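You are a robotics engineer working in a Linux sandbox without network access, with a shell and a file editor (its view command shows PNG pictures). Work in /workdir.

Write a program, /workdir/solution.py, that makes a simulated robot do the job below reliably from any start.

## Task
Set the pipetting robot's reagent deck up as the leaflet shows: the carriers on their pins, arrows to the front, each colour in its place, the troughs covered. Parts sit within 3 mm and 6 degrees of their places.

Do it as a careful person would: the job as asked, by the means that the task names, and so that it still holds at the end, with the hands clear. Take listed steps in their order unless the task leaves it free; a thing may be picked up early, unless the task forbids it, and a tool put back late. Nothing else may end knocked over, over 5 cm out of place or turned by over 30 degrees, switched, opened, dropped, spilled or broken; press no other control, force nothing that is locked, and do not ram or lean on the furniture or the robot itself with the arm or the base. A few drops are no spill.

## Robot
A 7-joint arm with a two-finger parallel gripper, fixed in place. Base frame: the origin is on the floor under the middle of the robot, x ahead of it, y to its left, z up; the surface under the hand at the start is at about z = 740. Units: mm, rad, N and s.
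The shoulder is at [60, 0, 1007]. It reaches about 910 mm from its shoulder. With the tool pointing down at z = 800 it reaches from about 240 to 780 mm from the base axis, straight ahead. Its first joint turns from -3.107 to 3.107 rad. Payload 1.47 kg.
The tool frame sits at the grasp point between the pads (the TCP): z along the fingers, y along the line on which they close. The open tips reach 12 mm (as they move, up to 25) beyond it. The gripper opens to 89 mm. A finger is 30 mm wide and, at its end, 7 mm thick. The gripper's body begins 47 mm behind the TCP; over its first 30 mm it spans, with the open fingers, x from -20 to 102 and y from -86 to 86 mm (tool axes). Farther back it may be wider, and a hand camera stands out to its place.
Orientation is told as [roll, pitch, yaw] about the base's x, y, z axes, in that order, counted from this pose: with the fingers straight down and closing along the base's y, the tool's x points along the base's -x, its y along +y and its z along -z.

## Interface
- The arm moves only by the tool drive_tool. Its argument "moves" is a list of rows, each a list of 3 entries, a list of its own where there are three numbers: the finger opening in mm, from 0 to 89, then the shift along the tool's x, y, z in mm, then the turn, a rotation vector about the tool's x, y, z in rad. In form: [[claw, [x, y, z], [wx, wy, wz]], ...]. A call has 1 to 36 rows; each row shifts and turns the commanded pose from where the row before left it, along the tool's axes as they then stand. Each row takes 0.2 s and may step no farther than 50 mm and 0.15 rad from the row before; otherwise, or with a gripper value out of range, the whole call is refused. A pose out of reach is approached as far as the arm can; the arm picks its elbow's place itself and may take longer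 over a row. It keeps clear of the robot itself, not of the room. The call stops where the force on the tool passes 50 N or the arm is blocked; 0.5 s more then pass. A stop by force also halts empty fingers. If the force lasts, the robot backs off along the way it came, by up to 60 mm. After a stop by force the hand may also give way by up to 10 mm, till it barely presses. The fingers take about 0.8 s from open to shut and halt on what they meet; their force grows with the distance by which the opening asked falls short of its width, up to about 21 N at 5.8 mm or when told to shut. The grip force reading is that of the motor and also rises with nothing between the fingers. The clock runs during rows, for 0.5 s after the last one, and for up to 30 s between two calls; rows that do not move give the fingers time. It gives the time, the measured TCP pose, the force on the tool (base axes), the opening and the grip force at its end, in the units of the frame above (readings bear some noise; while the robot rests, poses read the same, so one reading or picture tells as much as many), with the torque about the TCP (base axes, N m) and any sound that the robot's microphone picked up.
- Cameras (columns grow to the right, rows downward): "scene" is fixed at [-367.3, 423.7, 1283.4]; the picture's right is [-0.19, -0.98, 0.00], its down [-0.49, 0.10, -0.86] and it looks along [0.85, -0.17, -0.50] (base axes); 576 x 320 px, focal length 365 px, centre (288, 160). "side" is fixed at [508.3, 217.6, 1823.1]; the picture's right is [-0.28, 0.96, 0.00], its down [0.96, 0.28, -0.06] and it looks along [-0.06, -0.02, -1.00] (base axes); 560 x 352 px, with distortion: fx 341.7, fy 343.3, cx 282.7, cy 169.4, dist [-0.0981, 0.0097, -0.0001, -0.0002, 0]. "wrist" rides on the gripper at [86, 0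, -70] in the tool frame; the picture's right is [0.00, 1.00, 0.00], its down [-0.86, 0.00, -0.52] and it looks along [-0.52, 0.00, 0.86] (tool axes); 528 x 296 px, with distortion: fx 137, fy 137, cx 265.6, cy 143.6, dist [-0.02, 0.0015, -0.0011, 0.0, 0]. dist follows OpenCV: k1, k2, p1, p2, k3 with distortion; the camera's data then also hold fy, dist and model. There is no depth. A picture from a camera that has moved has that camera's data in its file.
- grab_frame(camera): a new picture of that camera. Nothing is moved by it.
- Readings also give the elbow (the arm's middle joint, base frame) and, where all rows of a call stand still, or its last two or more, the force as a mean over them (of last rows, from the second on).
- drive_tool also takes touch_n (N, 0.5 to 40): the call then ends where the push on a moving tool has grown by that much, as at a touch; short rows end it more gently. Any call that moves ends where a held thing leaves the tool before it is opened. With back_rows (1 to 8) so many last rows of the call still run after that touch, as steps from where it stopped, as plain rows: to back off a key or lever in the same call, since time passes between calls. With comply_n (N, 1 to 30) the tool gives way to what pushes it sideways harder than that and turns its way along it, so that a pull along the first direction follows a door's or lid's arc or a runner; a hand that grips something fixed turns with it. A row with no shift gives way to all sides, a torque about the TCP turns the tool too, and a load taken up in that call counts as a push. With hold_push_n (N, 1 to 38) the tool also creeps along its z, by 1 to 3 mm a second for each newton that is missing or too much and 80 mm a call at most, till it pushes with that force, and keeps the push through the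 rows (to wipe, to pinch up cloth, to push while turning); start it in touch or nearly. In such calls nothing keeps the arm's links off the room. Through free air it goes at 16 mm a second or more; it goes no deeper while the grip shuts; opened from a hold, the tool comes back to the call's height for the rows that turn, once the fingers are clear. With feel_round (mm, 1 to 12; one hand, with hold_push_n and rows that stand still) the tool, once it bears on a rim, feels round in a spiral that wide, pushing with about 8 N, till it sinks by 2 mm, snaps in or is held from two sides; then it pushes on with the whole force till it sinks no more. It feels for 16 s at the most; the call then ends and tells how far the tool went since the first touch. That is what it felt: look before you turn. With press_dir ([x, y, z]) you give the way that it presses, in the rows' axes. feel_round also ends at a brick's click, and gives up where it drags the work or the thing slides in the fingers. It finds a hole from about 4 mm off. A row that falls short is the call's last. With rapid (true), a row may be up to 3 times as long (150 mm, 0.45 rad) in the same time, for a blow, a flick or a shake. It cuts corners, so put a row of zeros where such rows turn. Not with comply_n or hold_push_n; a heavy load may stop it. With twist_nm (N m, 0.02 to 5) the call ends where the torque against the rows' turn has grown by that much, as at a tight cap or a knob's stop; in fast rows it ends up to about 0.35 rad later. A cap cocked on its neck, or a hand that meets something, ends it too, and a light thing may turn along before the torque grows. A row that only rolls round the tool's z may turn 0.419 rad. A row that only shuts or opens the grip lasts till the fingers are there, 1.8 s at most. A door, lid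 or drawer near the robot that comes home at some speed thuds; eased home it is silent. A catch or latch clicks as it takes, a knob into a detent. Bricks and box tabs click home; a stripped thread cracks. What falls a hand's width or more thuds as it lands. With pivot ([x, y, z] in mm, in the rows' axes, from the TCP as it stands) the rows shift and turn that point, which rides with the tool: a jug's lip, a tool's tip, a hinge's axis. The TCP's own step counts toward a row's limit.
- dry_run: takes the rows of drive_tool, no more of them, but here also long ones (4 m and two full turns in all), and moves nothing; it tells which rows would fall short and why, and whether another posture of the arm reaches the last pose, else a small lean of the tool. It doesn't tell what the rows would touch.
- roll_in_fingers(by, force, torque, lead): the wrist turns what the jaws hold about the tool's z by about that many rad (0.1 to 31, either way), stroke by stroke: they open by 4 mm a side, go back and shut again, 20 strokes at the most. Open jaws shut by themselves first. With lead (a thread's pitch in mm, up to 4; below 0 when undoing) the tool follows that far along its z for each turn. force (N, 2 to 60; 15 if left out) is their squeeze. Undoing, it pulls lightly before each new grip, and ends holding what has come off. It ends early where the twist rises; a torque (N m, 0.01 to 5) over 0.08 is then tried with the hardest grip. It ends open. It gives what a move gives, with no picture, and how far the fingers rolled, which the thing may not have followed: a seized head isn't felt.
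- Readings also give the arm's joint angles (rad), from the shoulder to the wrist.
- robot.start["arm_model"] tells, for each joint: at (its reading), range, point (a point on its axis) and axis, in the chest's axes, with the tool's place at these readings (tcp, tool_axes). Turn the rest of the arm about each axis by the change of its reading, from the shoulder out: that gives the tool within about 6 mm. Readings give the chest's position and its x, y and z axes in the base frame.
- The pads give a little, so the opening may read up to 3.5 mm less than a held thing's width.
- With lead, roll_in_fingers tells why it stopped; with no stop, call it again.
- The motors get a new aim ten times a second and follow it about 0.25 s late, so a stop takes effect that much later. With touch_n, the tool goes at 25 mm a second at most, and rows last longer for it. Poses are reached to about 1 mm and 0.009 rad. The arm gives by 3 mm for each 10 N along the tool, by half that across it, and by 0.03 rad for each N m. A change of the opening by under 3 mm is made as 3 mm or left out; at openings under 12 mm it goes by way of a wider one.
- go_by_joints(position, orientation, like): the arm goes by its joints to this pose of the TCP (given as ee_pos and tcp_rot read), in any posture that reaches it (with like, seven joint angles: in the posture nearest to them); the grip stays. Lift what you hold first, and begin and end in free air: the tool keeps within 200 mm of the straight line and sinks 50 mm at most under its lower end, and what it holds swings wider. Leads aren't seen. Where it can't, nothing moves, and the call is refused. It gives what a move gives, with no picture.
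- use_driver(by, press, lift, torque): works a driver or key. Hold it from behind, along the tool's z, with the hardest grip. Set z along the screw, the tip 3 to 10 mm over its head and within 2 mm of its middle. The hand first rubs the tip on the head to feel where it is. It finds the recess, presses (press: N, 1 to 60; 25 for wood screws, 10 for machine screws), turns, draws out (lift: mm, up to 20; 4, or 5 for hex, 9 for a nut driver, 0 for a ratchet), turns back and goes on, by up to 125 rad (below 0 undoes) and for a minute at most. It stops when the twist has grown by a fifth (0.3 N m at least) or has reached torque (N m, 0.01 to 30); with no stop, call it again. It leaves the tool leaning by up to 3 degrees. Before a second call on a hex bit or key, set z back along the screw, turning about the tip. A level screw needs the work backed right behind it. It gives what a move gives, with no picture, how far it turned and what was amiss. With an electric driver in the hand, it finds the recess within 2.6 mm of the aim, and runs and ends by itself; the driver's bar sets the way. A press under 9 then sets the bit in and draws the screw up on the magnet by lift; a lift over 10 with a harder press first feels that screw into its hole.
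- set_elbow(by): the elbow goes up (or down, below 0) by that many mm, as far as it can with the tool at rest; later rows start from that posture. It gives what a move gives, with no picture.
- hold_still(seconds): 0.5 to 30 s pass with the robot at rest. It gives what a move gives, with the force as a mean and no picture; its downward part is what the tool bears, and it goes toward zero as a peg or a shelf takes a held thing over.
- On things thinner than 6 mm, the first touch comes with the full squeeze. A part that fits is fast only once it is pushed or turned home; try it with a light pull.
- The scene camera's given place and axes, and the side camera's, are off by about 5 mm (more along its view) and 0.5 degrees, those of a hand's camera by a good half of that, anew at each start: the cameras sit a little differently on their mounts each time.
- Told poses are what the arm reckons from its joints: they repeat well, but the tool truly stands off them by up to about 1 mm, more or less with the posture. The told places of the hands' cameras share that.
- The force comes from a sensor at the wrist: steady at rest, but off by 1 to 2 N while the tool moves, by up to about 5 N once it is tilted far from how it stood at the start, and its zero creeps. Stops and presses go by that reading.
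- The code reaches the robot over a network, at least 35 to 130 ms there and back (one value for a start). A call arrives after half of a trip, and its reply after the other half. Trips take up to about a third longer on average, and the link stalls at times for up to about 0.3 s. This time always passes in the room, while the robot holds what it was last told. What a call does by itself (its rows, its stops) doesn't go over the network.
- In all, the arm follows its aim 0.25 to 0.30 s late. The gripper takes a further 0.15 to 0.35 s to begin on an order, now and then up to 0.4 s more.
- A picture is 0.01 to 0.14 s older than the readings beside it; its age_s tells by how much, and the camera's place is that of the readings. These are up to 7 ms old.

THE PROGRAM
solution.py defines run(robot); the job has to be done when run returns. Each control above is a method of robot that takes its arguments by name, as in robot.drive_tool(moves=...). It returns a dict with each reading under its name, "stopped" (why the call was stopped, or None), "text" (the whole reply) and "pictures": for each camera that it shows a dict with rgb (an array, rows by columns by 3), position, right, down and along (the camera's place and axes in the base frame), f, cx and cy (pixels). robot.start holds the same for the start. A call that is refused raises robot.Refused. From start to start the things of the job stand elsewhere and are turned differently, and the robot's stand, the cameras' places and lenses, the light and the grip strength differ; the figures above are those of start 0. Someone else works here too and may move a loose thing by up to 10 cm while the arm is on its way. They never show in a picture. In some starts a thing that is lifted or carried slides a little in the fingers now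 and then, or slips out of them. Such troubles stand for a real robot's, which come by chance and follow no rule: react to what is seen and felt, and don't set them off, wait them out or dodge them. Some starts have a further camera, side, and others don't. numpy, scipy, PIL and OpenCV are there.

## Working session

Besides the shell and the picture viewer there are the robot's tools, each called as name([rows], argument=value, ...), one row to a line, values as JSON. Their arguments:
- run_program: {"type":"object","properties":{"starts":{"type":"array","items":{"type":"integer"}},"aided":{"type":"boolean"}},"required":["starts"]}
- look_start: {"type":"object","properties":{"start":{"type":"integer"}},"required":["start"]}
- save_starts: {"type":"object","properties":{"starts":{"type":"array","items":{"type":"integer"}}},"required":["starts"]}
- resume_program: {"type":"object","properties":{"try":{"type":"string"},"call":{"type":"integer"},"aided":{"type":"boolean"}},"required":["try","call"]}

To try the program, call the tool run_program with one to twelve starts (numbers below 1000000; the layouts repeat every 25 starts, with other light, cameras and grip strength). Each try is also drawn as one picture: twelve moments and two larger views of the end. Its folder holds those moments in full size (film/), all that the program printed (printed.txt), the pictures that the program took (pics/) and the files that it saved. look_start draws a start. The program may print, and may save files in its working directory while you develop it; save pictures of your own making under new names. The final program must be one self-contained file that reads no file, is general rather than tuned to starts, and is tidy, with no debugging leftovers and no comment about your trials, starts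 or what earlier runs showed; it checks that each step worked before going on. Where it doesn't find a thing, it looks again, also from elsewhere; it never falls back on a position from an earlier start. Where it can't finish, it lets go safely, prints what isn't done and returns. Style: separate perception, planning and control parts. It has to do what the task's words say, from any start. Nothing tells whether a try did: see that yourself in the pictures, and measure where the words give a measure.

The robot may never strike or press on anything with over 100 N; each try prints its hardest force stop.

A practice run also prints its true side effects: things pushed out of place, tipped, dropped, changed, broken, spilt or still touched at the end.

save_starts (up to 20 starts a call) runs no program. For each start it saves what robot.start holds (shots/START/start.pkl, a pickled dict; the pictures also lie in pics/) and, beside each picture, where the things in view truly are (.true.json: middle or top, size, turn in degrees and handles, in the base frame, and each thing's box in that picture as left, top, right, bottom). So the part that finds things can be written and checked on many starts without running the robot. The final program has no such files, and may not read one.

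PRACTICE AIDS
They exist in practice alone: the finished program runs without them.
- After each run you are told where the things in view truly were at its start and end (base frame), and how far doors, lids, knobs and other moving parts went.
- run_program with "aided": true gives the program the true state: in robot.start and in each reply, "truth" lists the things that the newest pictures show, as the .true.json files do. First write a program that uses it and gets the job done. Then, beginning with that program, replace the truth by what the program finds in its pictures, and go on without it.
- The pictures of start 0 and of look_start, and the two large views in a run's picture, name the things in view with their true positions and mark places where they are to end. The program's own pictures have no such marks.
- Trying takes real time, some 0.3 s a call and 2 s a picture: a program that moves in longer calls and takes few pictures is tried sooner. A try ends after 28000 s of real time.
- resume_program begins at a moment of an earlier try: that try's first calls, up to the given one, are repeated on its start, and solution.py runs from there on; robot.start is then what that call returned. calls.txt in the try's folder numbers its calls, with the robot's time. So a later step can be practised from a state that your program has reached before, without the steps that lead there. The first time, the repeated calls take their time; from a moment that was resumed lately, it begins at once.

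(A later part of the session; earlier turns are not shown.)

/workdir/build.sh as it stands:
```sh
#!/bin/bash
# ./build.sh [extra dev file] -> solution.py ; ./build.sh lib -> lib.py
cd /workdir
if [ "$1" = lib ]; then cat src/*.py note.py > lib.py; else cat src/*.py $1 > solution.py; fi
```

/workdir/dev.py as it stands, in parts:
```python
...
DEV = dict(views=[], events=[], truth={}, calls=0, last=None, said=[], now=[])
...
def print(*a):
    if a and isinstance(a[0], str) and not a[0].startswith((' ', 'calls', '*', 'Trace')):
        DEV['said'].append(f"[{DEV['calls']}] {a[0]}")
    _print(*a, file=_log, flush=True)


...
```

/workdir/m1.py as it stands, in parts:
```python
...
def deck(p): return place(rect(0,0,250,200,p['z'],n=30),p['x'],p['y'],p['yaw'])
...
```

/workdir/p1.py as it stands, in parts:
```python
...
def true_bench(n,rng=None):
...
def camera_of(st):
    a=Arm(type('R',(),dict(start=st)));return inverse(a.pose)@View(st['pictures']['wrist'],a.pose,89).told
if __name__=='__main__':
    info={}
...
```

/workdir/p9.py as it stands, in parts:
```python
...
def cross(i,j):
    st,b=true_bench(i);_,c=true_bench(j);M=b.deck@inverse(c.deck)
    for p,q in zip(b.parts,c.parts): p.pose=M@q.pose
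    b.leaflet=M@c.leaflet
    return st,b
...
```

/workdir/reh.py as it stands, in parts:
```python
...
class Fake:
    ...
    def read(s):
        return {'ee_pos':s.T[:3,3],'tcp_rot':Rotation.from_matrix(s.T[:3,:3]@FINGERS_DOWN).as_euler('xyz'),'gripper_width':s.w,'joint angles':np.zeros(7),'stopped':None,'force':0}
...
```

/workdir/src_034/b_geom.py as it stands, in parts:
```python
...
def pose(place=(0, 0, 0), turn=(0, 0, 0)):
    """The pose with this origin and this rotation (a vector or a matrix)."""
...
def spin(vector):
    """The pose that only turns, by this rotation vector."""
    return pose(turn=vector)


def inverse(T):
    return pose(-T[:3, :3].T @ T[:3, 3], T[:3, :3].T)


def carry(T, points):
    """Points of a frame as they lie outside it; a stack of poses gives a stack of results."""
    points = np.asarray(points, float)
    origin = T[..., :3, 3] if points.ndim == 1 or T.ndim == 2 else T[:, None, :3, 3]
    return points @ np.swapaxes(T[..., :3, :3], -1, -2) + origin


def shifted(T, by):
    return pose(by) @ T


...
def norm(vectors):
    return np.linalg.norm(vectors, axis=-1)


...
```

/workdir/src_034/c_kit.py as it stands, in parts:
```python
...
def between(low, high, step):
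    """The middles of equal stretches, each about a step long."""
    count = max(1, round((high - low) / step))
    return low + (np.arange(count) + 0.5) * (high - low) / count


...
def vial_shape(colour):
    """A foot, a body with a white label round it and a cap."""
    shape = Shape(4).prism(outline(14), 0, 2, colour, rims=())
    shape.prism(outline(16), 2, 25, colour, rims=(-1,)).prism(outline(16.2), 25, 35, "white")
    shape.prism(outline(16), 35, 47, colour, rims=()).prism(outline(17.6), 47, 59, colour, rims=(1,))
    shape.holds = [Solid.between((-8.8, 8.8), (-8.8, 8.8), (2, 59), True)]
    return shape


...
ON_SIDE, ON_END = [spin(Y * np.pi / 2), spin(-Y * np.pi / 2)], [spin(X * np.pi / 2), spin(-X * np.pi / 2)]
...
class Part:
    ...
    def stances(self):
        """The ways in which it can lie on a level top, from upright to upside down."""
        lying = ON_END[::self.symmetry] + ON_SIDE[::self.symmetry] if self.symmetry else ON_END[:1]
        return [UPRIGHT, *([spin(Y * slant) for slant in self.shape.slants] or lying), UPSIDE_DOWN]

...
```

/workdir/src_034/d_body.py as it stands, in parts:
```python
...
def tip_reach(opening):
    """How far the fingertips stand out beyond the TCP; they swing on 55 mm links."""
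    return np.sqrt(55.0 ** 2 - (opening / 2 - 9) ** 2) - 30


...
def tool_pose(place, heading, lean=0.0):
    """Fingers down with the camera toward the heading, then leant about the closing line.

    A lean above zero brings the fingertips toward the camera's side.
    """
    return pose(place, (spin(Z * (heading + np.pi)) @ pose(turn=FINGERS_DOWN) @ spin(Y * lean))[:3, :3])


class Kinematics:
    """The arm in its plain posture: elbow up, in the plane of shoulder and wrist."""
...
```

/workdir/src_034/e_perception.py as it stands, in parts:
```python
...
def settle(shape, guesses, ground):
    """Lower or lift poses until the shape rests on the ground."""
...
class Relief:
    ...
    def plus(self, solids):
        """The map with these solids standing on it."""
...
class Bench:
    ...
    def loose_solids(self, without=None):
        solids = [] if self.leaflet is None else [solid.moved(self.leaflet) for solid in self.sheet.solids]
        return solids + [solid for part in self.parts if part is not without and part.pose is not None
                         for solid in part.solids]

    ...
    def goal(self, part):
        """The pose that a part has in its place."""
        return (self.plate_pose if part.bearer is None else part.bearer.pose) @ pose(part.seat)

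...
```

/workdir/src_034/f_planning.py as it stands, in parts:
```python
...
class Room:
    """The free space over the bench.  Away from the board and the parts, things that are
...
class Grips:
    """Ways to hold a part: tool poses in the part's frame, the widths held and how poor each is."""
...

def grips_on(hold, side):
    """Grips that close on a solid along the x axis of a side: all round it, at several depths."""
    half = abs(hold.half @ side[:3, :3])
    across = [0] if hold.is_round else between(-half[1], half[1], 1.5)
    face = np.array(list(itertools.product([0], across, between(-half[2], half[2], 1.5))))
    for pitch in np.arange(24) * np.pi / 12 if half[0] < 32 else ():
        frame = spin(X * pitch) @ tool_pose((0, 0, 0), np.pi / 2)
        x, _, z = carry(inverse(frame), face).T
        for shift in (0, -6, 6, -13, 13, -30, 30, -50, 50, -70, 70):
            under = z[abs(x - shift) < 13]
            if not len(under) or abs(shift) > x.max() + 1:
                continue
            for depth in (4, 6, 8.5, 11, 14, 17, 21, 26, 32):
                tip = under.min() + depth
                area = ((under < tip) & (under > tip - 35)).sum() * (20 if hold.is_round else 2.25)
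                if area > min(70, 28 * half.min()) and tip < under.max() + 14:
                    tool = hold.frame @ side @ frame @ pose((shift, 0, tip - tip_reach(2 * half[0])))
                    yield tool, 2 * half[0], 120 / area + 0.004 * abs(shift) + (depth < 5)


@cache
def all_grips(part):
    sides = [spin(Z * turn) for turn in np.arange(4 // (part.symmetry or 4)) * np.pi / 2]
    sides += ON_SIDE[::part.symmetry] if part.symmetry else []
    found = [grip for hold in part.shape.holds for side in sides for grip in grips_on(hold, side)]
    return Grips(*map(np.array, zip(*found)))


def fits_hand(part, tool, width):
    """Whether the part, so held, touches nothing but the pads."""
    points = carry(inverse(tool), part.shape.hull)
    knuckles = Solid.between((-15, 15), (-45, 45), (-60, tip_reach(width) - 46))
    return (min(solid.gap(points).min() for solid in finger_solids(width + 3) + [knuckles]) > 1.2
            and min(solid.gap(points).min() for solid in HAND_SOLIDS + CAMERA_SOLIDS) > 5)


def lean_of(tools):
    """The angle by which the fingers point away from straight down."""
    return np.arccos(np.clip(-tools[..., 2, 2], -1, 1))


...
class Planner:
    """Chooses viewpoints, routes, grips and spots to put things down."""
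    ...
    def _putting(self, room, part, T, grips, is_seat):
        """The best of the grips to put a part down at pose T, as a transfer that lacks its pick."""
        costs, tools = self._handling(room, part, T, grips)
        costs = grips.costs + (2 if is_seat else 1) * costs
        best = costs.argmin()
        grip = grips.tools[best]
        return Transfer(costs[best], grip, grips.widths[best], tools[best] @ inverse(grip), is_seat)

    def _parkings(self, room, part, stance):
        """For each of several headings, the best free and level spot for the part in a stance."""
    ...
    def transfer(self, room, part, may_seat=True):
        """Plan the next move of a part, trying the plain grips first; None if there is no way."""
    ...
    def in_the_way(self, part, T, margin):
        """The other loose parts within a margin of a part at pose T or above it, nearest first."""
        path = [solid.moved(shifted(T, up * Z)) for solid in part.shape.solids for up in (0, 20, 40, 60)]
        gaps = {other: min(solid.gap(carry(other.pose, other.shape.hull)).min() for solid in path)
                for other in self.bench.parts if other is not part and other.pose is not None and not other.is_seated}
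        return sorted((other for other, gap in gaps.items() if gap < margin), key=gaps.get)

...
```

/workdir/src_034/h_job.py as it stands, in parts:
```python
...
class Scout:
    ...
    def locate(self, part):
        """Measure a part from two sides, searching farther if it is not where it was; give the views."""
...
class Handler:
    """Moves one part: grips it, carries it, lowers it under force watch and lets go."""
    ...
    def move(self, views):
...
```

View /workdir/v/a.png

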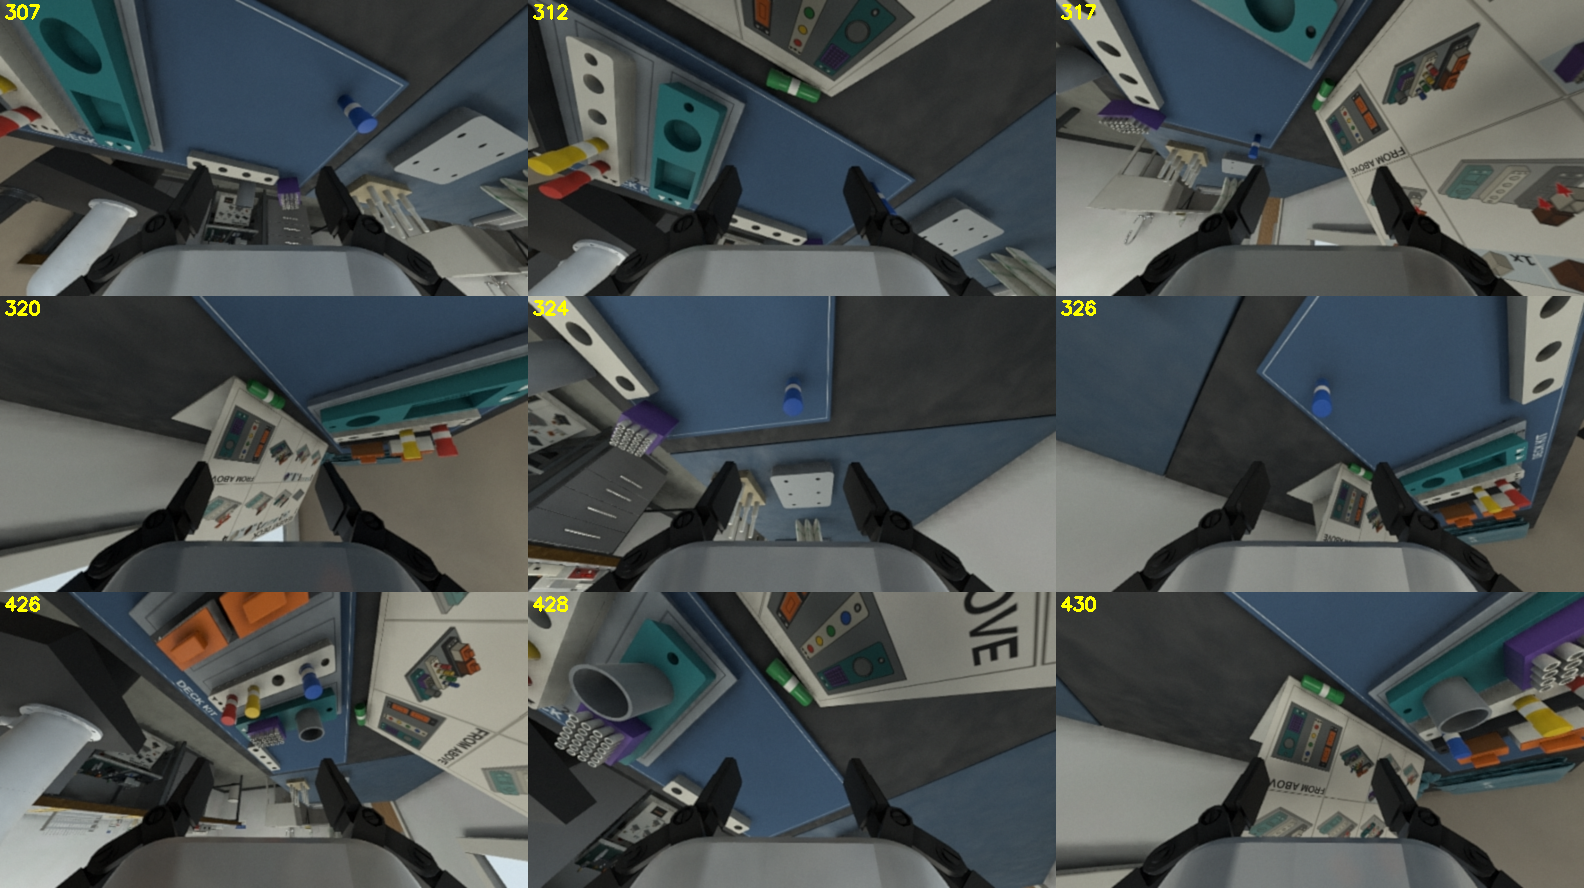

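```bash
cd /workdir && cat > mc.py <<'E'
"""how often can a dropped part be gripped? python mc.py kind seed0 step count"""
from p1 import *
import pickle
lib.note=lambda *a:None
def drop(n,what):
    rng=np.random.default_rng(n);st,b=true_bench(n%25)
    p=rng.choice([q for q in b.parts if what in q.name and (what!='trough' or q.name.endswith('trough') and 'lid' not in q.name) and (what!='vial' or 'carrier' not in q.name)])
    for q in b.parts[:b.parts.index(p)]: q.pose=b.goal(q);q.is_seated=True
    ground=b.floor.plus(b.loose_solids(p));src=carry(inverse(b.deck),p.middle);dst=carry(inverse(b.deck),b.goal(p)[:3,3])
    def ok(T,z):
        pts=carry(T,p.shape.hull);return (ground(pts)<=pts[:,2]+.3).all()
    def rests(T):
        pts=carry(T,p.shape.hull);t=pts[(pts[:,2]-ground(pts))<.8][:,:2]
        if len(t)<2: return False
        c=carry(T,p.shape.middle)[:2];u,s,v=np.linalg.svd(t-t.mean(0));w=(t-c)@v.T
        return (w.min(0)<2.5).all() and (w.max(0)>-2.5).all()
    for _ in range(3000):
        at=src+rng.random()*(dst-src)+rng.normal(size=3)*35
        k=rng.integers(len(p.stances)) if p.symmetry else 1
        T=pose(carry(b.deck,at),Z*rng.uniform(0,7))@p.stances[k]@pose(-p.shape.middle);T=settle(p.shape,T[None],ground)[0]
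        if not rests(T) or carry(T,p.shape.hull)[:,2].min()>790: continue
        if not p.symmetry:
            d=np.cross(T[:3,2],Z)*rng.choice([-1,1]);hit=False
            for s in range(int(rng.uniform(0,250))):
                U=shifted(T,d)
                if not ok(U,0): hit=True;break
                T=settle(p.shape,U[None],ground)[0]
            if hit and rng.random()<.8:
                for s in range(300):
                    m=carry(T,p.shape.middle)
                    c=[shifted(spin(Z*a)@shifted(T,-m),m+.35*d) for a in (0,.02,-.02)]
                    c=[U for U in c if ok(U,0)]
                    if not c: break
                    T=c[0];d=np.cross(T[:3,2],Z)*np.sign(np.cross(T[:3,2],Z)@d)
            if not rests(T) or carry(inverse(b.deck),carry(T,p.shape.middle))[1]<-178: continue
        p.pose=T;return st,b,p,k
if __name__=='__main__':
    what,n0,step,cnt=sys.argv[1],*map(int,sys.argv[2:5]);bad=[]
    for n in (range(n0,cnt,step) if len(sys.argv)==5 else map(int,sys.argv[5:])):
        st,b,p,k=drop(n,what);pl=Planner(Kinematics(st),b,camera_of(st));t=time.time();plan=pl.transfer(Room(b,p),p)
        at=carry(inverse(b.deck),p.middle).round();ax=b.deck[:3,:3].T@p.pose[:3,2 if k and not p.symmetry else 1]
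        if plan is None or plan.cost>12 or len(sys.argv)>5:
            print(n,p.name,k,at,round(np.degrees(np.arctan2(ax[1],ax[0]))%180),'reach',round(norm((p.middle-pl.kinematics.shoulder)[:2])),'NONE' if plan is None else f'cost {plan.cost:.1f} w{plan.width:.0f} lean {lean_of(plan.pick):.2f} seat {plan.is_seat}',[q.name for q in pl.in_the_way(p,p.pose,70)] if plan is None else '',f'{time.time()-t:.1f}s',flush=True)
        if plan is None: bad.append(n)
    print(what,'bad',len(bad),*bad)
E
export OMP_NUM_THREADS=1 OPENBLAS_NUM_THREADS=1; (timeout 550 python3 mc.py vial 0 2 120 > /tmp/m0.txt 2>&1 &); timeout 550 python3 mc.py vial 1 2 120 > /tmp/m1.txt 2>&1; sleep 15; cat /tmp/m0.txt /tmp/m1.txt
```

```text
14 red vial 1 [  62. -159.    9.] 2 reach 364 NONE ['blue vial'] 0.7s
18 blue vial 1 [132. 106.  16.] 126 reach 560 NONE [] 0.9s
30 red vial 1 [139. -28.  17.] 100 reach 375 NONE [] 0.7s
36 yellow vial 1 [202. -76.  17.] 160 reach 493 NONE [] 0.7s
40 green vial 1 [  43. -159.    9.] 178 reach 322 NONE [] 0.7s
42 red vial 1 [-26. -82.  31.] 104 reach 453 cost 22.6 w18 lean 0.91 seat False  6.5s
46 green vial 1 [133.   3.  17.] 91 reach 447 NONE [] 0.6s
48 red vial 1 [ 220. -135.   17.] 179 reach 230 NONE ['used tip cup'] 0.6s
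54 yellow vial 1 [133.  37.  17.] 89 reach 561 NONE [] 0.6s
62 yellow vial 1 [ 158. -130.   17.] 130 reach 466 cost 21.1 w18 lean 0.58 seat False  6.3s
72 blue vial 1 [ 179. -159.    9.] 2 reach 323 NONE [] 0.7s
84 green vial 1 [133.  25.  17.] 90 reach 571 NONE [] 0.7s
86 blue vial 1 [133.  86.  17.] 92 reach 606 NONE [] 0.6s
100 blue vial 1 [172. 128.   9.] 179 reach 614 NONE [] 0.6s
112 red vial 1 [306. -85.  17.] 1 reach 589 NONE [] 0.6s
vial bad 13 14 18 30 36 40 46 48 54 72 84 86 100 112
5 green vial 1 [133.  44.  17.] 90 reach 436 NONE [] 0.6s
9 yellow vial 1 [216. 227.   9.] 94 reach 788 NONE [] 0.6s
19 green vial 1 [36. -4. 42.] 63 reach 483 NONE [] 1.9s
25 green vial 1 [   7. -159.    9.] 178 reach 287 NONE [] 0.6s
29 blue vial 1 [221. 149.   9.] 3 reach 699 NONE ['tip rack'] 0.7s
33 blue vial 1 [133. -16.  17.] 90 reach 480 NONE [] 0.6s
35 red vial 1 [266. -28.  17.] 135 reach 500 NONE ['green vial', 'used tip cup'] 0.7s
45 blue vial 1 [133.  14.  17.] 91 reach 543 NONE ['used tip cup'] 0.6s
67 blue vial 1 [-25.  -9.  31.] 91 reach 525 NONE [] 0.6s
69 red vial 1 [133. -46.  17.] 91 reach 465 NONE [] 0.7s
73 blue vial 1 [ 55. -95.  31.] 163 reach 322 NONE [] 0.8s
79 red vial 1 [264. 172.   9.] 180 reach 738 NONE ['blue vial', 'tip rack'] 0.9s
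83 green vial 1 [193. 207.   9.] 86 reach 710 NONE [] 0.6s
91 green vial 1 [133. -42.  17.] 91 reach 511 NONE [] 0.6s
93 blue vial 1 [267. -85.  17.] 1 reach 519 NONE [] 0.6s
101 yellow vial 1 [ 116. -113.   17.] 24 reach 401 NONE [] 0.8s
113 yellow vial 1 [  28. -159.    9.] 178 reach 286 NONE [] 0.6s
117 red vial 1 [  19. -109.   17.] 1 reach 423 NONE ['blue vial'] 0.6s
vial bad 18 5 9 19 25 29 33 35 45 67 69 73 79 83 91 93 101 113 117
```

```bash
cd /workdir && export OMP_NUM_THREADS=1 OPENBLAS_NUM_THREADS=1; (timeout 560 sh -c 'python3 mc.py trough 0 1 40; python3 mc.py cup 0 1 40' > /tmp/m0.txt 2>&1 &); timeout 560 sh -c 'python3 mc.py lid 0 1 40; python3 mc.py rack 0 1 30' > /tmp/m1.txt 2>&1; sleep 5; cat /tmp/m0.txt /tmp/m1.txt
```

```text
1 lid of the white trough 4 [18. 13. 54.] 36 reach 560 cost 14.1 w58 lean 0.26 seat False  24.7s
4 lid of the brown trough 4 [147. -39.  20.] 106 reach 497 cost 15.6 w58 lean 0.52 seat False  13.7s
5 lid of the brown trough 4 [-6. 31. 54.] 154 reach 519 cost 16.0 w58 lean 0.52 seat False  16.4s
6 lid of the white trough 2 [150.  12.  19.] 132 reach 418 cost 14.9 w58 lean 0.23 seat False  31.2s
7 lid of the brown trough 4 [345. 216.  12.] 112 reach 714 NONE [] 3.6s
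9 lid of the white trough 4 [  40. -103.   34.] 142 reach 414 NONE [] 8.7s
10 lid of the brown trough 4 [97. -1. 54.] 10 reach 448 cost 13.4 w58 lean 0.26 seat False  29.5s
13 lid of the brown trough 4 [ 4. 31. 54.] 20 reach 433 cost 13.9 w58 lean 0.79 seat False  28.3s
14 lid of the white trough 4 [199.   2.  20.] 80 reach 574 cost 14.8 w58 lean 0.79 seat False  12.9s
17 lid of the brown trough 4 [277. -58.  20.] 110 reach 539 cost 25.1 w51 lean 0.00 seat False  6.4s
20 lid of the brown trough 1 [154.   1.  22.] 164 reach 545 NONE ['used tip cup'] 5.7s
27 lid of the white trough 4 [100.   7.  54.] 132 reach 506 cost 14.0 w58 lean 1.05 seat False  26.1s
28 lid of the brown trough 4 [-35.  24.  34.] 88 reach 546 cost 19.5 w58 lean 0.26 seat False  7.3s
31 lid of the brown trough 4 [ 178. -183.   12.] 16 reach 237 cost 17.6 w51 lean 0.00 seat False  8.1s
37 lid of the white trough 4 [ -16. -173.   12.] 68 reach 364 cost 17.6 w51 lean 0.00 seat False  8.4s
38 lid of the white trough 2 [157. -21.  19.] 16 reach 474 cost 17.2 w58 lean 0.23 seat False  30.2s
lid bad 3 7 9 20
```

```bash
cd /workdir && sleep 60; cat /tmp/m0.txt; tail -3 /tmp/m1.txt; ps aux | grep mc.py | head
```

```text
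37 lid of the white trough 4 [ -16. -173.   12.] 68 reach 364 cost 17.6 w51 lean 0.00 seat False  8.4s
38 lid of the white trough 2 [157. -21.  19.] 16 reach 474 cost 17.2 w58 lean 0.23 seat False  30.2s
lid bad 3 7 9 20
agent    18882  0.0  0.0   4320  2608 ?        S    02:47   0:00 grep mc.py
```

```bash
cd /workdir && export OMP_NUM_THREADS=1 OPENBLAS_NUM_THREADS=1 && python3 - <<'E'
p='src/f_planning.py';s=open(p).read()
old=s[s.index('def grips_on'):s.index('def fits_hand')]
new='''def grips_on(hold, side):
    """Grips that close on a solid along the x axis of a side: all round it, at several depths.

    On the ends of a round solid one direction will do, since its turns give the others.
    """
    half = abs(hold.half @ side[:3, :3])
    on_ends = hold.is_round and abs(side[2, 0]) > 0.5
    on_curve = hold.is_round and not on_ends
    across = [0] if on_curve else between(-half[1], half[1], 1.5)
    face = np.array(list(itertools.product([0], across, between(-half[2], half[2], 1.5))))
    face = face[norm(face) < half[1]] if on_ends else face
    for pitch in np.arange(1 if on_ends else 24) * np.pi / 12 if half[0] < 32 else ():
        frame = spin(X * pitch) @ tool_pose((0, 0, 0), np.pi / 2)
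        x, _, z = carry(inverse(frame), face).T
        for shift in (0, -6, 6, -13, 13, -30, 30, -50, 50, -70, 70):
            under = z[abs(x - shift) < 13]
            if not len(under) or abs(shift) > x.max() + 1 + 5 * on_ends:
                continue
            for depth in (4, 6, 8.5, 11, 14, 17, 21, 26, 32):
                tip = under.min() + depth
                area = ((under < tip) & (under > tip - 35)).sum() * (20 if on_curve else 2.25)
                if area > min(70, 28 * half.min()) and tip < under.max() + 14:
                    tool = hold.frame @ side @ frame @ pose((shift, 0, tip - tip_reach(2 * half[0])))
                    yield tool, 2 * half[0], 120 / area + 0.004 * abs(shift) + (depth < 5)


@cache
def all_grips(part):
    sides = [spin(Z * turn) for turn in np.arange(4 // (part.symmetry or 4)) * np.pi / 2]
    sides += ON_SIDE[::part.symmetry or 1]
    found = [grip for hold in part.shape.holds for side in sides for grip in grips_on(hold, side)]
    return Grips(*map(np.array, zip(*found)))


'''
open(p,'w').write(s.replace(old,new))
p='src/c_kit.py';s=open(p).read()
old='(-8.8, 8.8), (2, 59), True)]';assert old in s
open(p,'w').write(s.replace(old,'(-8.8, 8.8), (0, 59), True)]'))
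E
./build.sh lib
(timeout 550 python3 mc.py vial 0 0 0 14 18 30 36 40 46 48 54 72 84 86 100 112 42 62 > /tmp/m0.txt 2>&1 &); timeout 550 python3 mc.py vial 0 0 0 5 9 19 25 29 33 35 45 67 69 73 79 83 91 93 101 113 117 > /tmp/m1.txt 2>&1; sleep 15; cat /tmp/m0.txt /tmp/m1.txt
```

```text
14 red vial 1 [  62. -159.    9.] 2 reach 364 cost 5.4 w59 lean 0.00 seat False  9.5s
18 blue vial 1 [132. 106.  16.] 126 reach 560 cost 5.4 w59 lean 0.26 seat False  8.9s
30 red vial 1 [139. -28.  17.] 100 reach 375 cost 6.2 w59 lean 0.52 seat False  8.8s
36 yellow vial 1 [202. -76.  17.] 160 reach 493 NONE [] 0.8s
40 green vial 1 [  43. -159.    9.] 178 reach 322 cost 5.9 w59 lean 0.00 seat False  8.3s
46 green vial 1 [133.   3.  17.] 91 reach 447 cost 6.0 w59 lean 0.00 seat False  7.7s
48 red vial 1 [ 220. -135.   17.] 179 reach 230 NONE ['used tip cup'] 0.6s
54 yellow vial 1 [133.  37.  17.] 89 reach 561 cost 6.3 w59 lean 0.00 seat False  8.3s
72 blue vial 1 [ 179. -159.    9.] 2 reach 323 cost 5.9 w59 lean 0.00 seat False  8.4s
84 green vial 1 [133.  25.  17.] 90 reach 571 cost 6.0 w59 lean 0.00 seat False  8.5s
86 blue vial 1 [133.  86.  17.] 92 reach 606 cost 5.6 w59 lean 0.00 seat False  7.4s
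100 blue vial 1 [172. 128.   9.] 179 reach 614 cost 6.2 w59 lean 0.79 seat False  7.9s
112 red vial 1 [306. -85.  17.] 1 reach 589 cost 5.9 w59 lean 0.00 seat False  9.1s
42 red vial 1 [-26. -82.  31.] 104 reach 453 cost 5.2 w59 lean 0.00 seat False  9.9s
62 yellow vial 1 [ 158. -130.   17.] 130 reach 466 cost 6.9 w59 lean 0.26 seat False  8.5s
vial bad 2 36 48
5 green vial 1 [133.  44.  17.] 90 reach 436 cost 5.7 w59 lean 0.00 seat False  7.9s
9 yellow vial 1 [216. 227.   9.] 94 reach 788 NONE [] 0.7s
19 green vial 1 [36. -4. 42.] 63 reach 483 NONE [] 1.7s
25 green vial 1 [   7. -159.    9.] 178 reach 287 NONE [] 0.7s
29 blue vial 1 [221. 149.   9.] 3 reach 699 cost 6.2 w59 lean 0.26 seat False  7.7s
33 blue vial 1 [133. -16.  17.] 90 reach 480 cost 5.9 w59 lean 0.00 seat False  8.2s
35 red vial 1 [266. -28.  17.] 135 reach 500 cost 4.8 w59 lean 0.00 seat False  9.7s
45 blue vial 1 [133.  14.  17.] 91 reach 543 cost 7.6 w59 lean 0.52 seat False  7.2s
67 blue vial 1 [-25.  -9.  31.] 91 reach 525 cost 8.6 w59 lean 0.00 seat False  7.9s
69 red vial 1 [133. -46.  17.] 91 reach 465 cost 5.9 w59 lean 0.26 seat False  9.0s
73 blue vial 1 [ 55. -95.  31.] 163 reach 322 NONE [] 0.9s
79 red vial 1 [264. 172.   9.] 180 reach 738 cost 5.6 w59 lean 0.26 seat False  9.6s
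83 green vial 1 [193. 207.   9.] 86 reach 710 NONE [] 0.6s
91 green vial 1 [133. -42.  17.] 91 reach 511 cost 6.0 w59 lean 0.00 seat False  8.2s
93 blue vial 1 [267. -85.  17.] 1 reach 519 cost 6.0 w59 lean 0.00 seat False  7.4s
101 yellow vial 1 [ 116. -113.   17.] 24 reach 401 cost 5.6 w59 lean 0.00 seat False  8.4s
113 yellow vial 1 [  28. -159.    9.] 178 reach 286 cost 6.6 w59 lean 0.00 seat False  7.7s
117 red vial 1 [  19. -109.   17.] 1 reach 423 cost 5.8 w59 lean 0.00 seat False  7.9s
vial bad 5 9 19 25 73 83
```

```bash
cd /workdir && cat tb.sh tum.py; export OMP_NUM_THREADS=1 OPENBLAS_NUM_THREADS=1; (timeout 500 python3 mc.py cup 0 1 45 > /tmp/m0.txt 2>&1 &); timeout 500 python3 mc.py rack 0 1 40 > /tmp/m1.txt 2>&1; sleep 5; cat /tmp/m0.txt /tmp/m1.txt
```

```text
#!/bin/bash
# tb.sh "PLANS expr"
cd /workdir; (cat dev.py; python3 -c "import sys;print(open('tum.py').read().replace('PLANS_HERE',sys.argv[1]))" "$1") > /tmp/ds.py; ./build.sh /tmp/ds.py; python3 -c "import ast;ast.parse(open('solution.py').read())"

# ------------------------------------------- dev only: lay parts over first, to practise the recovery
E0, S0, DOWN = ON_END[0], ON_SIDE[0], UPSIDE_DOWN
PLANS = PLANS_HERE
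_set_in, _dest, _inspect = set_in, Planner._destination, inspect
FORCE = []
def _forced(self, room, part, grips, may_seat):
    if not FORCE:
        return _dest(self, room, part, grips, may_seat)
    plans = [self._putting(room, part, spot, grips, False) for spot in self._parkings(room, part, FORCE[0])]
    return min((p for p in plans if np.isfinite(p.cost)), key=lambda p: p.cost, default=None)
Planner._destination = _forced
def set_in(scout, part):
    mine = DEV.setdefault('plans', dict(PLANS[int(DEV['scout'].arm.robot.start['ee_pos'][1] * 10) % len(PLANS)]))
    DEV.setdefault('wanted', set(mine))
    if part.bearer is not None and part.name not in DEV['wanted'] and not any(p.bearer is part and p.name in DEV['wanted'] for p in scout.bench.parts):
        return
    stances = mine.pop(part.name, [])
    for stance in stances:
        try:
            views = scout.locate(part)
            FORCE.append(stance)
            h = Handler(scout, part, False)
            print('  TUMBLE', part.name, stance[2, :3], h.plan is not None)
            if h.plan is not None:
                h.move(views)
        except Setback as e:
            print('  TUMBLE setback', e)
        FORCE.clear()
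    if stances and part.pose is not None:
        print('  TUMBLED', part.name, 'up', part.pose[2, :3], 'z', part.pose[:3, 2])
        part.pose = settle(part.shape, pose(part.middle + [15, -10, 0] - part.shape.middle)[None], scout.bench.floor)[0]
        DEV['tall'] = part
        scout.arm.follow([shifted(scout.arm.aim, 60 * Z)])
    _set_in(scout, part)
def inspect(scout):
    _inspect(scout)
    print('INSPECT', [p.name for p in scout.bench.parts if p.is_seated])
    for p in scout.bench.parts:
        p.is_seated = True
8 used tip cup 1 [208. 212.  19.] 98 reach 719 NONE [] 1.3s
23 tip rack 2 [266. 231.  22.] 167 reach 597 NONE [] 10.9s
```

```bash
cd /workdir && cat > tight.py <<'E'

# ------------------------------------------- dev only: lay round parts against edges first, to practise the recovery
SPOTS = {'plate': ((135.5, 0), 90), 'back': ((160, 130.5), 0), 'rack': ((250, -82.5), 0), 'lane': ((-26.5, -20), 90), 'front': ((60, -160.5), 0), 'back2': ((280, 130.5), 0),
         'left': ((-135.5, 10), 90), 'cupback': ((300, 141), 0), 'cupplate': ((146, 20), 90)}
PLANS = PLANS_HERE
_set_in, _dest, _inspect = set_in, Planner._destination, inspect
FORCE = []
def _forced(self, room, part, grips, may_seat):
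    if not FORCE:
        return _dest(self, room, part, grips, may_seat)
    if FORCE[0] is None:
        spots = self._parkings(room, part, ON_END[0])
    else:
        (x, y), a = SPOTS[FORCE[0]]
        spots = [settle(part.shape, (self.bench.deck @ pose((x, y, 0), Z * np.radians(a + k)) @ ON_SIDE[0] @ pose(-part.shape.middle))[None], self.bench.floor)[0] for k in (0, 180)]
    plans = [self._putting(room, part, spot, grips, False) for spot in spots]
    return min((p for p in plans if np.isfinite(p.cost)), key=lambda p: p.cost, default=None)
Planner._destination = _forced
def set_in(scout, part):
    mine = DEV.setdefault('plans', dict(PLANS[int(DEV['scout'].arm.robot.start['ee_pos'][1] * 10) % len(PLANS)]))
    DEV.setdefault('wanted', set(mine))
    if part.bearer is not None and part.name not in DEV['wanted']:
        return
    spot = mine.pop(part.name, None)
    for way in (None, spot) if spot else ():
        try:
            views = scout.locate(part)
            if way:
                (x, y), a = SPOTS[way]
                T = settle(part.shape, (scout.bench.deck @ pose((x, y, 0), Z * np.radians(a)) @ ON_SIDE[0] @ pose(-part.shape.middle))[None], scout.bench.floor)[0]
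                if scout.planner.in_the_way(part, T, 15):
                    print('  TUMBLE spot taken', way)
                    continue
            FORCE.append(way)
            h = Handler(scout, part, False)
            print('  TUMBLE', part.name, way, h.plan is not None)
            if h.plan is not None:
                h.move(views)
        except Setback as e:
            print('  TUMBLE setback', e)
        FORCE.clear()
    if spot:
        print('  TUMBLED', part.name, spot)
    _set_in(scout, part)
def inspect(scout):
    _inspect(scout)
    print('INSPECT', [p.name for p in scout.bench.parts if p.is_seated])
    for p in scout.bench.parts:
        p.is_seated = True
E
sed 's/tum.py/tight.py/' tb.sh > tg.sh; chmod +x tg.sh
./tg.sh "[{'red vial':'lane','yellow vial':'back','green vial':'plate','blue vial':'rack','used tip cup':'cupplate'},{'red vial':'left','yellow vial':'plate','green vial':'back','blue vial':'back2','used tip cup':'cupback'},{'red vial':'back','yellow vial':'lane','green vial':'rack','blue vial':'front','used tip cup':'cupplate'}]"
```

```text
(no output)
```

run_program(starts=[700,702,705,707,711,713], aided=true)

```text
start 700: the program ran to its end; ended at 1643 s after 588 calls; force stops 0; side effects: none; picture: runs/036_start700/film.png
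truly, at the start (base frame, mm): deck plate middle [421.0, 251.0, 761.0], turned -45.0 degrees; trough carrier middle [163.0, 509.0, 758.0], turned -45.0 degrees; vial carrier middle [236.0, 438.0, 758.0], turned -45.0 degrees; tip carrier middle [281.0, 391.0, 758.0], turned -45.0 degrees; reagent trough middle [583.0, 169.0, 768.0], turned -135.0 degrees; trough lid middle [643.0, -76.0, 759.0], turned 128.0 degrees; reagent trough middle [636.0, 134.0, 768.0], turned -45.0 degrees; trough lid middle [520.0, 95.0, 759.0], turned 40.0 degrees; dye vial middle [695.0, -22.0, 777.0], turned -32.0 degrees; dye vial middle [772.0, 217.0, 769.0], turned -48.0 degrees; dye vial middle [364.0, 110.0, 777.0], turned 63.0 degrees; dye vial middle [774.0, 13.0, 769.0], turned 172.0 degrees; pipette tip rack middle [733.0, 57.0, 771.0], turned 120.0 degrees; used tip cup middle [780.0, 130.0, 767.0], turned -152.0 degrees; deck kit board middle [410.0, 240.0, 752.0], turned -45.0 degrees; draining peg middle [722.0, -211.0, 793.0], turned -45.0 degrees
truly, at the end (base frame, mm): deck plate middle [421.0, 251.0, 761.0], turned -45.0 degrees; trough carrier middle [363.0, 309.0, 773.0], turned -45.0 degrees; vial carrier middle [421.0, 251.0, 773.0], turned -45.0 degrees; tip carrier middle [479.0, 193.0, 773.0], turned -45.0 degrees; reagent trough middle [583.0, 169.0, 768.0], turned -135.0 degrees; trough lid middle [643.0, -76.0, 759.0], turned 128.0 degrees; reagent trough middle [636.0, 134.0, 768.0], turned -45.0 degrees; trough lid middle [521.0, 95.0, 759.0], turned 40.0 degrees; dye vial middle [383.0, 213.0, 797.0], turned 60.0 degrees; dye vial middle [409.0, 239.0, 797.0], turned 168.0 degrees; dye vial middle [434.0, 264.0, 797.0], turned 30.0 degrees; dye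 vial middle [459.0, 290.0, 797.0], turned 45.0 degrees; pipette tip rack middle [733.0, 57.0, 771.0], turned 120.0 degrees; used tip cup middle [508.0, 221.0, 795.0], turned -116.0 degrees; deck kit board middle [410.0, 240.0, 752.0], turned -45.0 degrees; deck leaflet middle [638.0, 428.0, 873.0], turned -44.0 degrees
[69] vial carrier: the fingers met something; [587] INSPECT; [588] The deck is set up.
rss 468 calls 588 pics 175 cpu 285 sim 1642.6 j3 -0.74 1.14

start 702: the program ran to its end; ended at 1363 s after 516 calls; force stops 0; side effects: none; picture: runs/036_start702/film.png
truly, at the start (base frame, mm): deck plate middle [421.0, 322.0, 761.0], turned -45.0 degrees; trough carrier middle [180.0, 631.0, 758.0], turned -56.0 degrees; vial carrier middle [226.0, 523.0, 758.0], turned -31.0 degrees; tip carrier middle [281.0, 462.0, 758.0], turned -45.0 degrees; reagent trough middle [598.0, 268.0, 768.0], turned -69.0 degrees; trough lid middle [528.0, 182.0, 759.0], turned -45.0 degrees; reagent trough middle [636.0, 205.0, 768.0], turned -45.0 degrees; trough lid middle [590.0, 146.0, 759.0], turned -112.0 degrees; dye vial middle [540.0, 101.0, 777.0], turned 95.0 degrees; dye vial middle [370.0, 146.0, 769.0], turned 76.0 degrees; dye vial middle [705.0, 40.0, 777.0], turned 53.0 degrees; dye vial middle [532.0, 6.0, 777.0], turned 138.0 degrees; pipette tip rack middle [758.0, 183.0, 768.0], turned 1.0 degrees; used tip cup middle [692.0, 134.0, 775.0], turned -58.0 degrees; draining peg middle [722.0, -141.0, 793.0], turned -45.0 degrees; deck kit board middle [410.0, 311.0, 752.0], turned -45.0 degrees
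truly, at the end (base frame, mm): deck plate middle [421.0, 322.0, 761.0], turned -45.0 degrees; trough carrier middle [363.0, 380.0, 773.0], turned -45.0 degrees; vial carrier middle [421.0, 322.0, 773.0], turned -45.0 degrees; tip carrier middle [479.0, 264.0, 773.0], turned -45.0 degrees; reagent trough middle [598.0, 268.0, 768.0], turned -69.0 degrees; trough lid middle [544.0, 208.0, 759.0], turned -45.0 degrees; reagent trough middle [636.0, 205.0, 768.0], turned -45.0 degrees; trough lid middle [590.0, 146.0, 759.0], turned -112.0 degrees; dye vial middle [383.0, 283.0, 797.0], turned 105.0 degrees; dye vial middle [408.0, 310.0, 797.0], turned 59.0 degrees; dye vial middle [433.0, 335.0, 797.0], turned -98.0 degrees; dye vial middle [459.0, 361.0, 797.0], turned 168.0 degrees; pipette tip rack middle [758.0, 183.0, 768.0], turned 1.0 degrees; used tip cup middle [508.0, 292.0, 795.0], turned 3.0 degrees; deck kit board middle [410.0, 311.0, 752.0], turned -45.0 degrees; deck leaflet middle [648.0, 499.0, 873.0], turned -47.0 degrees
[515] INSPECT; [516] The deck is set up.
rss 464 calls 516 pics 160 cpu 248 sim 1362.7 j3 -0.60 0.41

start 705: the program ran to its end; ended at 1450 s after 526 calls; force stops 0; side effects: none; picture: runs/036_start705/film.png
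truly, at the start (base frame, mm): deck plate middle [375.0, 380.0, 761.0], turned -90.0 degrees; trough carrier middle [375.0, 745.0, 758.0], turned -90.0 degrees; vial carrier middle [375.0, 667.0, 758.0], turned -90.0 degrees; tip carrier middle [375.0, 578.0, 758.0], turned -90.0 degrees; reagent trough middle [460.0, 203.0, 768.0], turned -84.0 degrees; trough lid middle [451.0, -26.0, 759.0], turned -104.0 degrees; reagent trough middle [445.0, 145.0, 768.0], turned -90.0 degrees; trough lid middle [315.0, 23.0, 759.0], turned 83.0 degrees; dye vial middle [358.0, 221.0, 777.0], turned 29.0 degrees; dye vial middle [212.0, 363.0, 769.0], turned 173.0 degrees; dye vial middle [389.0, 0.0, 777.0], turned 139.0 degrees; dye vial middle [195.0, 161.0, 769.0], turned 110.0 degrees; pipette tip rack middle [562.0, 93.0, 763.0], turned -139.0 degrees; used tip cup middle [340.0, 81.0, 775.0], turned -156.0 degrees; draining peg middle [309.0, -160.0, 793.0], turned -90.0 degrees; draining stand middle [440.0, -210.0, 754.0], turned -90.0 degrees
truly, at the end (base frame, mm): deck plate middle [375.0, 380.0, 761.0], turned -90.0 degrees; trough carrier middle [375.0, 463.0, 773.0], turned -90.0 degrees; vial carrier middle [375.0, 380.0, 773.0], turned -90.0 degrees; tip carrier middle [375.0, 298.0, 773.0], turned -90.0 degrees; reagent trough middle [460.0, 203.0, 768.0], turned -84.0 degrees; trough lid middle [451.0, -26.0, 759.0], turned -104.0 degrees; reagent trough middle [445.0, 145.0, 768.0], turned -90.0 degrees; trough lid middle [315.0, 23.0, 759.0], turned 83.0 degrees; dye vial middle [322.0, 380.0, 797.0], turned -12.0 degrees; dye vial middle [357.0, 380.0, 797.0], turned 73.0 degrees; dye vial middle [393.0, 380.0, 797.0], turned -17.0 degrees; dye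 vial middle [429.0, 380.0, 797.0], turned 22.0 degrees; pipette tip rack middle [562.0, 93.0, 763.0], turned -139.0 degrees; used tip cup middle [415.0, 298.0, 795.0], turned 110.0 degrees; deck kit board middle [360.0, 380.0, 752.0], turned -90.0 degrees; deck leaflet middle [633.0, 376.0, 873.0], turned -87.0 degrees
[525] INSPECT; [526] The deck is set up.
rss 467 calls 526 pics 160 cpu 300 sim 1449.8 j3 -0.97 0.79

start 707: the program ran to its end; ended at 1533 s after 555 calls; force stops 0; side effects: none; picture: runs/036_start707/film.png
truly, at the start (base frame, mm): deck plate middle [425.0, -70.0, 761.0], turned -90.0 degrees; trough carrier middle [425.0, 295.0, 758.0], turned -90.0 degrees; vial carrier middle [425.0, 217.0, 758.0], turned -90.0 degrees; tip carrier middle [425.0, 128.0, 758.0], turned -90.0 degrees; reagent trough middle [495.0, -245.0, 768.0], turned -90.0 degrees; trough lid middle [280.0, -180.0, 759.0], turned 20.0 degrees; reagent trough middle [506.0, -313.0, 768.0], turned 158.0 degrees; trough lid middle [659.0, -370.0, 751.0], turned 51.0 degrees; dye vial middle [430.0, -326.0, 777.0], turned -29.0 degrees; dye vial middle [430.0, -489.0, 769.0], turned -115.0 degrees; dye vial middle [252.0, -293.0, 769.0], turned 145.0 degrees; dye vial middle [534.0, -372.0, 777.0], turned -98.0 degrees; pipette tip rack middle [501.0, -495.0, 768.0], turned 66.0 degrees; used tip cup middle [372.0, -474.0, 775.0], turned 6.0 degrees; draining peg middle [311.0, -610.0, 793.0], turned -90.0 degrees; draining peg middle [359.0, -610.0, 793.0], turned -90.0 degrees
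truly, at the end (base frame, mm): deck plate middle [425.0, -70.0, 761.0], turned -90.0 degrees; trough carrier middle [425.0, 12.0, 773.0], turned -90.0 degrees; vial carrier middle [425.0, -70.0, 773.0], turned -90.0 degrees; tip carrier middle [425.0, -152.0, 773.0], turned -90.0 degrees; reagent trough middle [495.0, -245.0, 768.0], turned -90.0 degrees; trough lid middle [280.0, -180.0, 759.0], turned 20.0 degrees; reagent trough middle [506.0, -313.0, 768.0], turned 158.0 degrees; trough lid middle [659.0, -370.0, 751.0], turned 51.0 degrees; dye vial middle [372.0, -70.0, 797.0], turned 95.0 degrees; dye vial middle [407.0, -70.0, 797.0], turned -108.0 degrees; dye vial middle [443.0, -70.0, 797.0], turned 153.0 degrees; dye vial middle [479.0, -70.0, 797.0], turned -33.0 degrees; pipette tip rack middle [500.0, -495.0, 768.0], turned 66.0 degrees; used tip cup middle [465.0, -153.0, 795.0], turned -163.0 degrees; deck kit board middle [410.0, -70.0, 752.0], turned -90.0 degrees; deck leaflet middle [670.0, -99.0, 873.0], turned -90.0 degrees
[554] INSPECT; [555] The deck is set up.
rss 472 calls 555 pics 167 cpu 265 sim 1533.2 j3 -1.07 0.69

start 711: the program ran to its end; ended at 1706 s after 627 calls; force stops 0; side effects: none; picture: runs/036_start711/film.png
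truly, at the start (base frame, mm): deck plate middle [456.0, 286.0, 761.0], turned -45.0 degrees; trough carrier middle [198.0, 544.0, 758.0], turned -45.0 degrees; vial carrier middle [253.0, 489.0, 758.0], turned -45.0 degrees; tip carrier middle [353.0, 424.0, 758.0], turned -42.0 degrees; reagent trough middle [629.0, 212.0, 768.0], turned -45.0 degrees; trough lid middle [556.0, 103.0, 759.0], turned 147.0 degrees; reagent trough middle [672.0, 170.0, 768.0], turned -45.0 degrees; trough lid middle [621.0, 76.0, 759.0], turned -42.0 degrees; dye vial middle [388.0, 173.0, 777.0], turned 175.0 degrees; dye vial middle [689.0, -8.0, 777.0], turned 4.0 degrees; dye vial middle [874.0, 173.0, 769.0], turned -40.0 degrees; dye vial middle [754.0, 93.0, 777.0], turned -110.0 degrees; pipette tip rack middle [624.0, -74.0, 771.0], turned -15.0 degrees; used tip cup middle [538.0, -36.0, 770.0], turned 123.0 degrees; deck kit board middle [445.0, 276.0, 752.0], turned -45.0 degrees; draining peg middle [757.0, -176.0, 793.0], turned -45.0 degrees
truly, at the end (base frame, mm): deck plate middle [456.0, 286.0, 761.0], turned -45.0 degrees; trough carrier middle [398.0, 345.0, 773.0], turned -45.0 degrees; vial carrier middle [456.0, 286.0, 773.0], turned -45.0 degrees; tip carrier middle [514.0, 228.0, 773.0], turned -45.0 degrees; reagent trough middle [629.0, 212.0, 768.0], turned -45.0 degrees; trough lid middle [557.0, 103.0, 759.0], turned 147.0 degrees; reagent trough middle [672.0, 170.0, 768.0], turned -45.0 degrees; trough lid middle [621.0, 76.0, 759.0], turned -42.0 degrees; dye vial middle [418.0, 247.0, 797.0], turned -2.0 degrees; dye vial middle [443.0, 273.0, 797.0], turned 42.0 degrees; dye vial middle [469.0, 299.0, 797.0], turned 168.0 degrees; dye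 vial middle [494.0, 324.0, 797.0], turned 97.0 degrees; pipette tip rack middle [624.0, -74.0, 771.0], turned -15.0 degrees; used tip cup middle [542.0, 256.0, 795.0], turned 19.0 degrees; deck kit board middle [445.0, 276.0, 752.0], turned -45.0 degrees; deck leaflet middle [622.0, 462.0, 873.0], turned -43.0 degrees
[626] INSPECT; [627] The deck is set up.
rss 491 calls 627 pics 187 cpu 321 sim 1706.0 j3 -0.97 0.62

start 713: the program ran to its end; ended at 1562 s after 592 calls; force stops 0; side effects: none; picture: runs/036_start713/film.png
truly, at the start (base frame, mm): deck plate middle [425.0, -170.0, 761.0], turned -90.0 degrees; trough carrier middle [425.0, 195.0, 758.0], turned -90.0 degrees; vial carrier middle [425.0, 117.0, 758.0], turned -90.0 degrees; tip carrier middle [464.0, 21.0, 758.0], turned -88.0 degrees; reagent trough middle [495.0, -345.0, 768.0], turned -90.0 degrees; trough lid middle [402.0, -371.0, 759.0], turned -22.0 degrees; reagent trough middle [497.0, -456.0, 768.0], turned 89.0 degrees; trough lid middle [418.0, -450.0, 759.0], turned -141.0 degrees; dye vial middle [501.0, -574.0, 777.0], turned -124.0 degrees; dye vial middle [254.0, -263.0, 769.0], turned -174.0 degrees; dye vial middle [311.0, -574.0, 777.0], turned -32.0 degrees; dye vial middle [247.0, -418.0, 769.0], turned -32.0 degrees; pipette tip rack middle [600.0, -540.0, 763.0], turned 64.0 degrees; used tip cup middle [371.0, -549.0, 775.0], turned -87.0 degrees; deck kit board middle [410.0, -170.0, 752.0], turned -90.0 degrees; deck leaflet middle [711.0, -189.0, 873.0], turned -80.0 degrees
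truly, at the end (base frame, mm): deck plate middle [425.0, -170.0, 761.0], turned -90.0 degrees; trough carrier middle [425.0, -88.0, 773.0], turned -90.0 degrees; vial carrier middle [425.0, -170.0, 773.0], turned -90.0 degrees; tip carrier middle [425.0, -252.0, 773.0], turned -90.0 degrees; reagent trough middle [495.0, -345.0, 768.0], turned -90.0 degrees; trough lid middle [402.0, -371.0, 759.0], turned -22.0 degrees; reagent trough middle [497.0, -456.0, 768.0], turned 89.0 degrees; trough lid middle [418.0, -450.0, 759.0], turned -141.0 degrees; dye vial middle [372.0, -169.0, 797.0], turned 7.0 degrees; dye vial middle [408.0, -170.0, 797.0], turned -57.0 degrees; dye vial middle [444.0, -170.0, 797.0], turned -91.0 degrees; dye vial middle [480.0, -170.0, 797.0], turned -108.0 degrees; pipette tip rack middle [600.0, -540.0, 763.0], turned 64.0 degrees; used tip cup middle [465.0, -252.0, 795.0], turned 78.0 degrees; deck kit board middle [410.0, -170.0, 752.0], turned -90.0 degrees; deck leaflet middle [711.0, -189.0, 873.0], turned -80.0 degrees
[590] INSPECT; [591] The deck is set up.
rss 477 calls 591 pics 177 cpu 284 sim 1562.4 j3 -1.31 0.92
```

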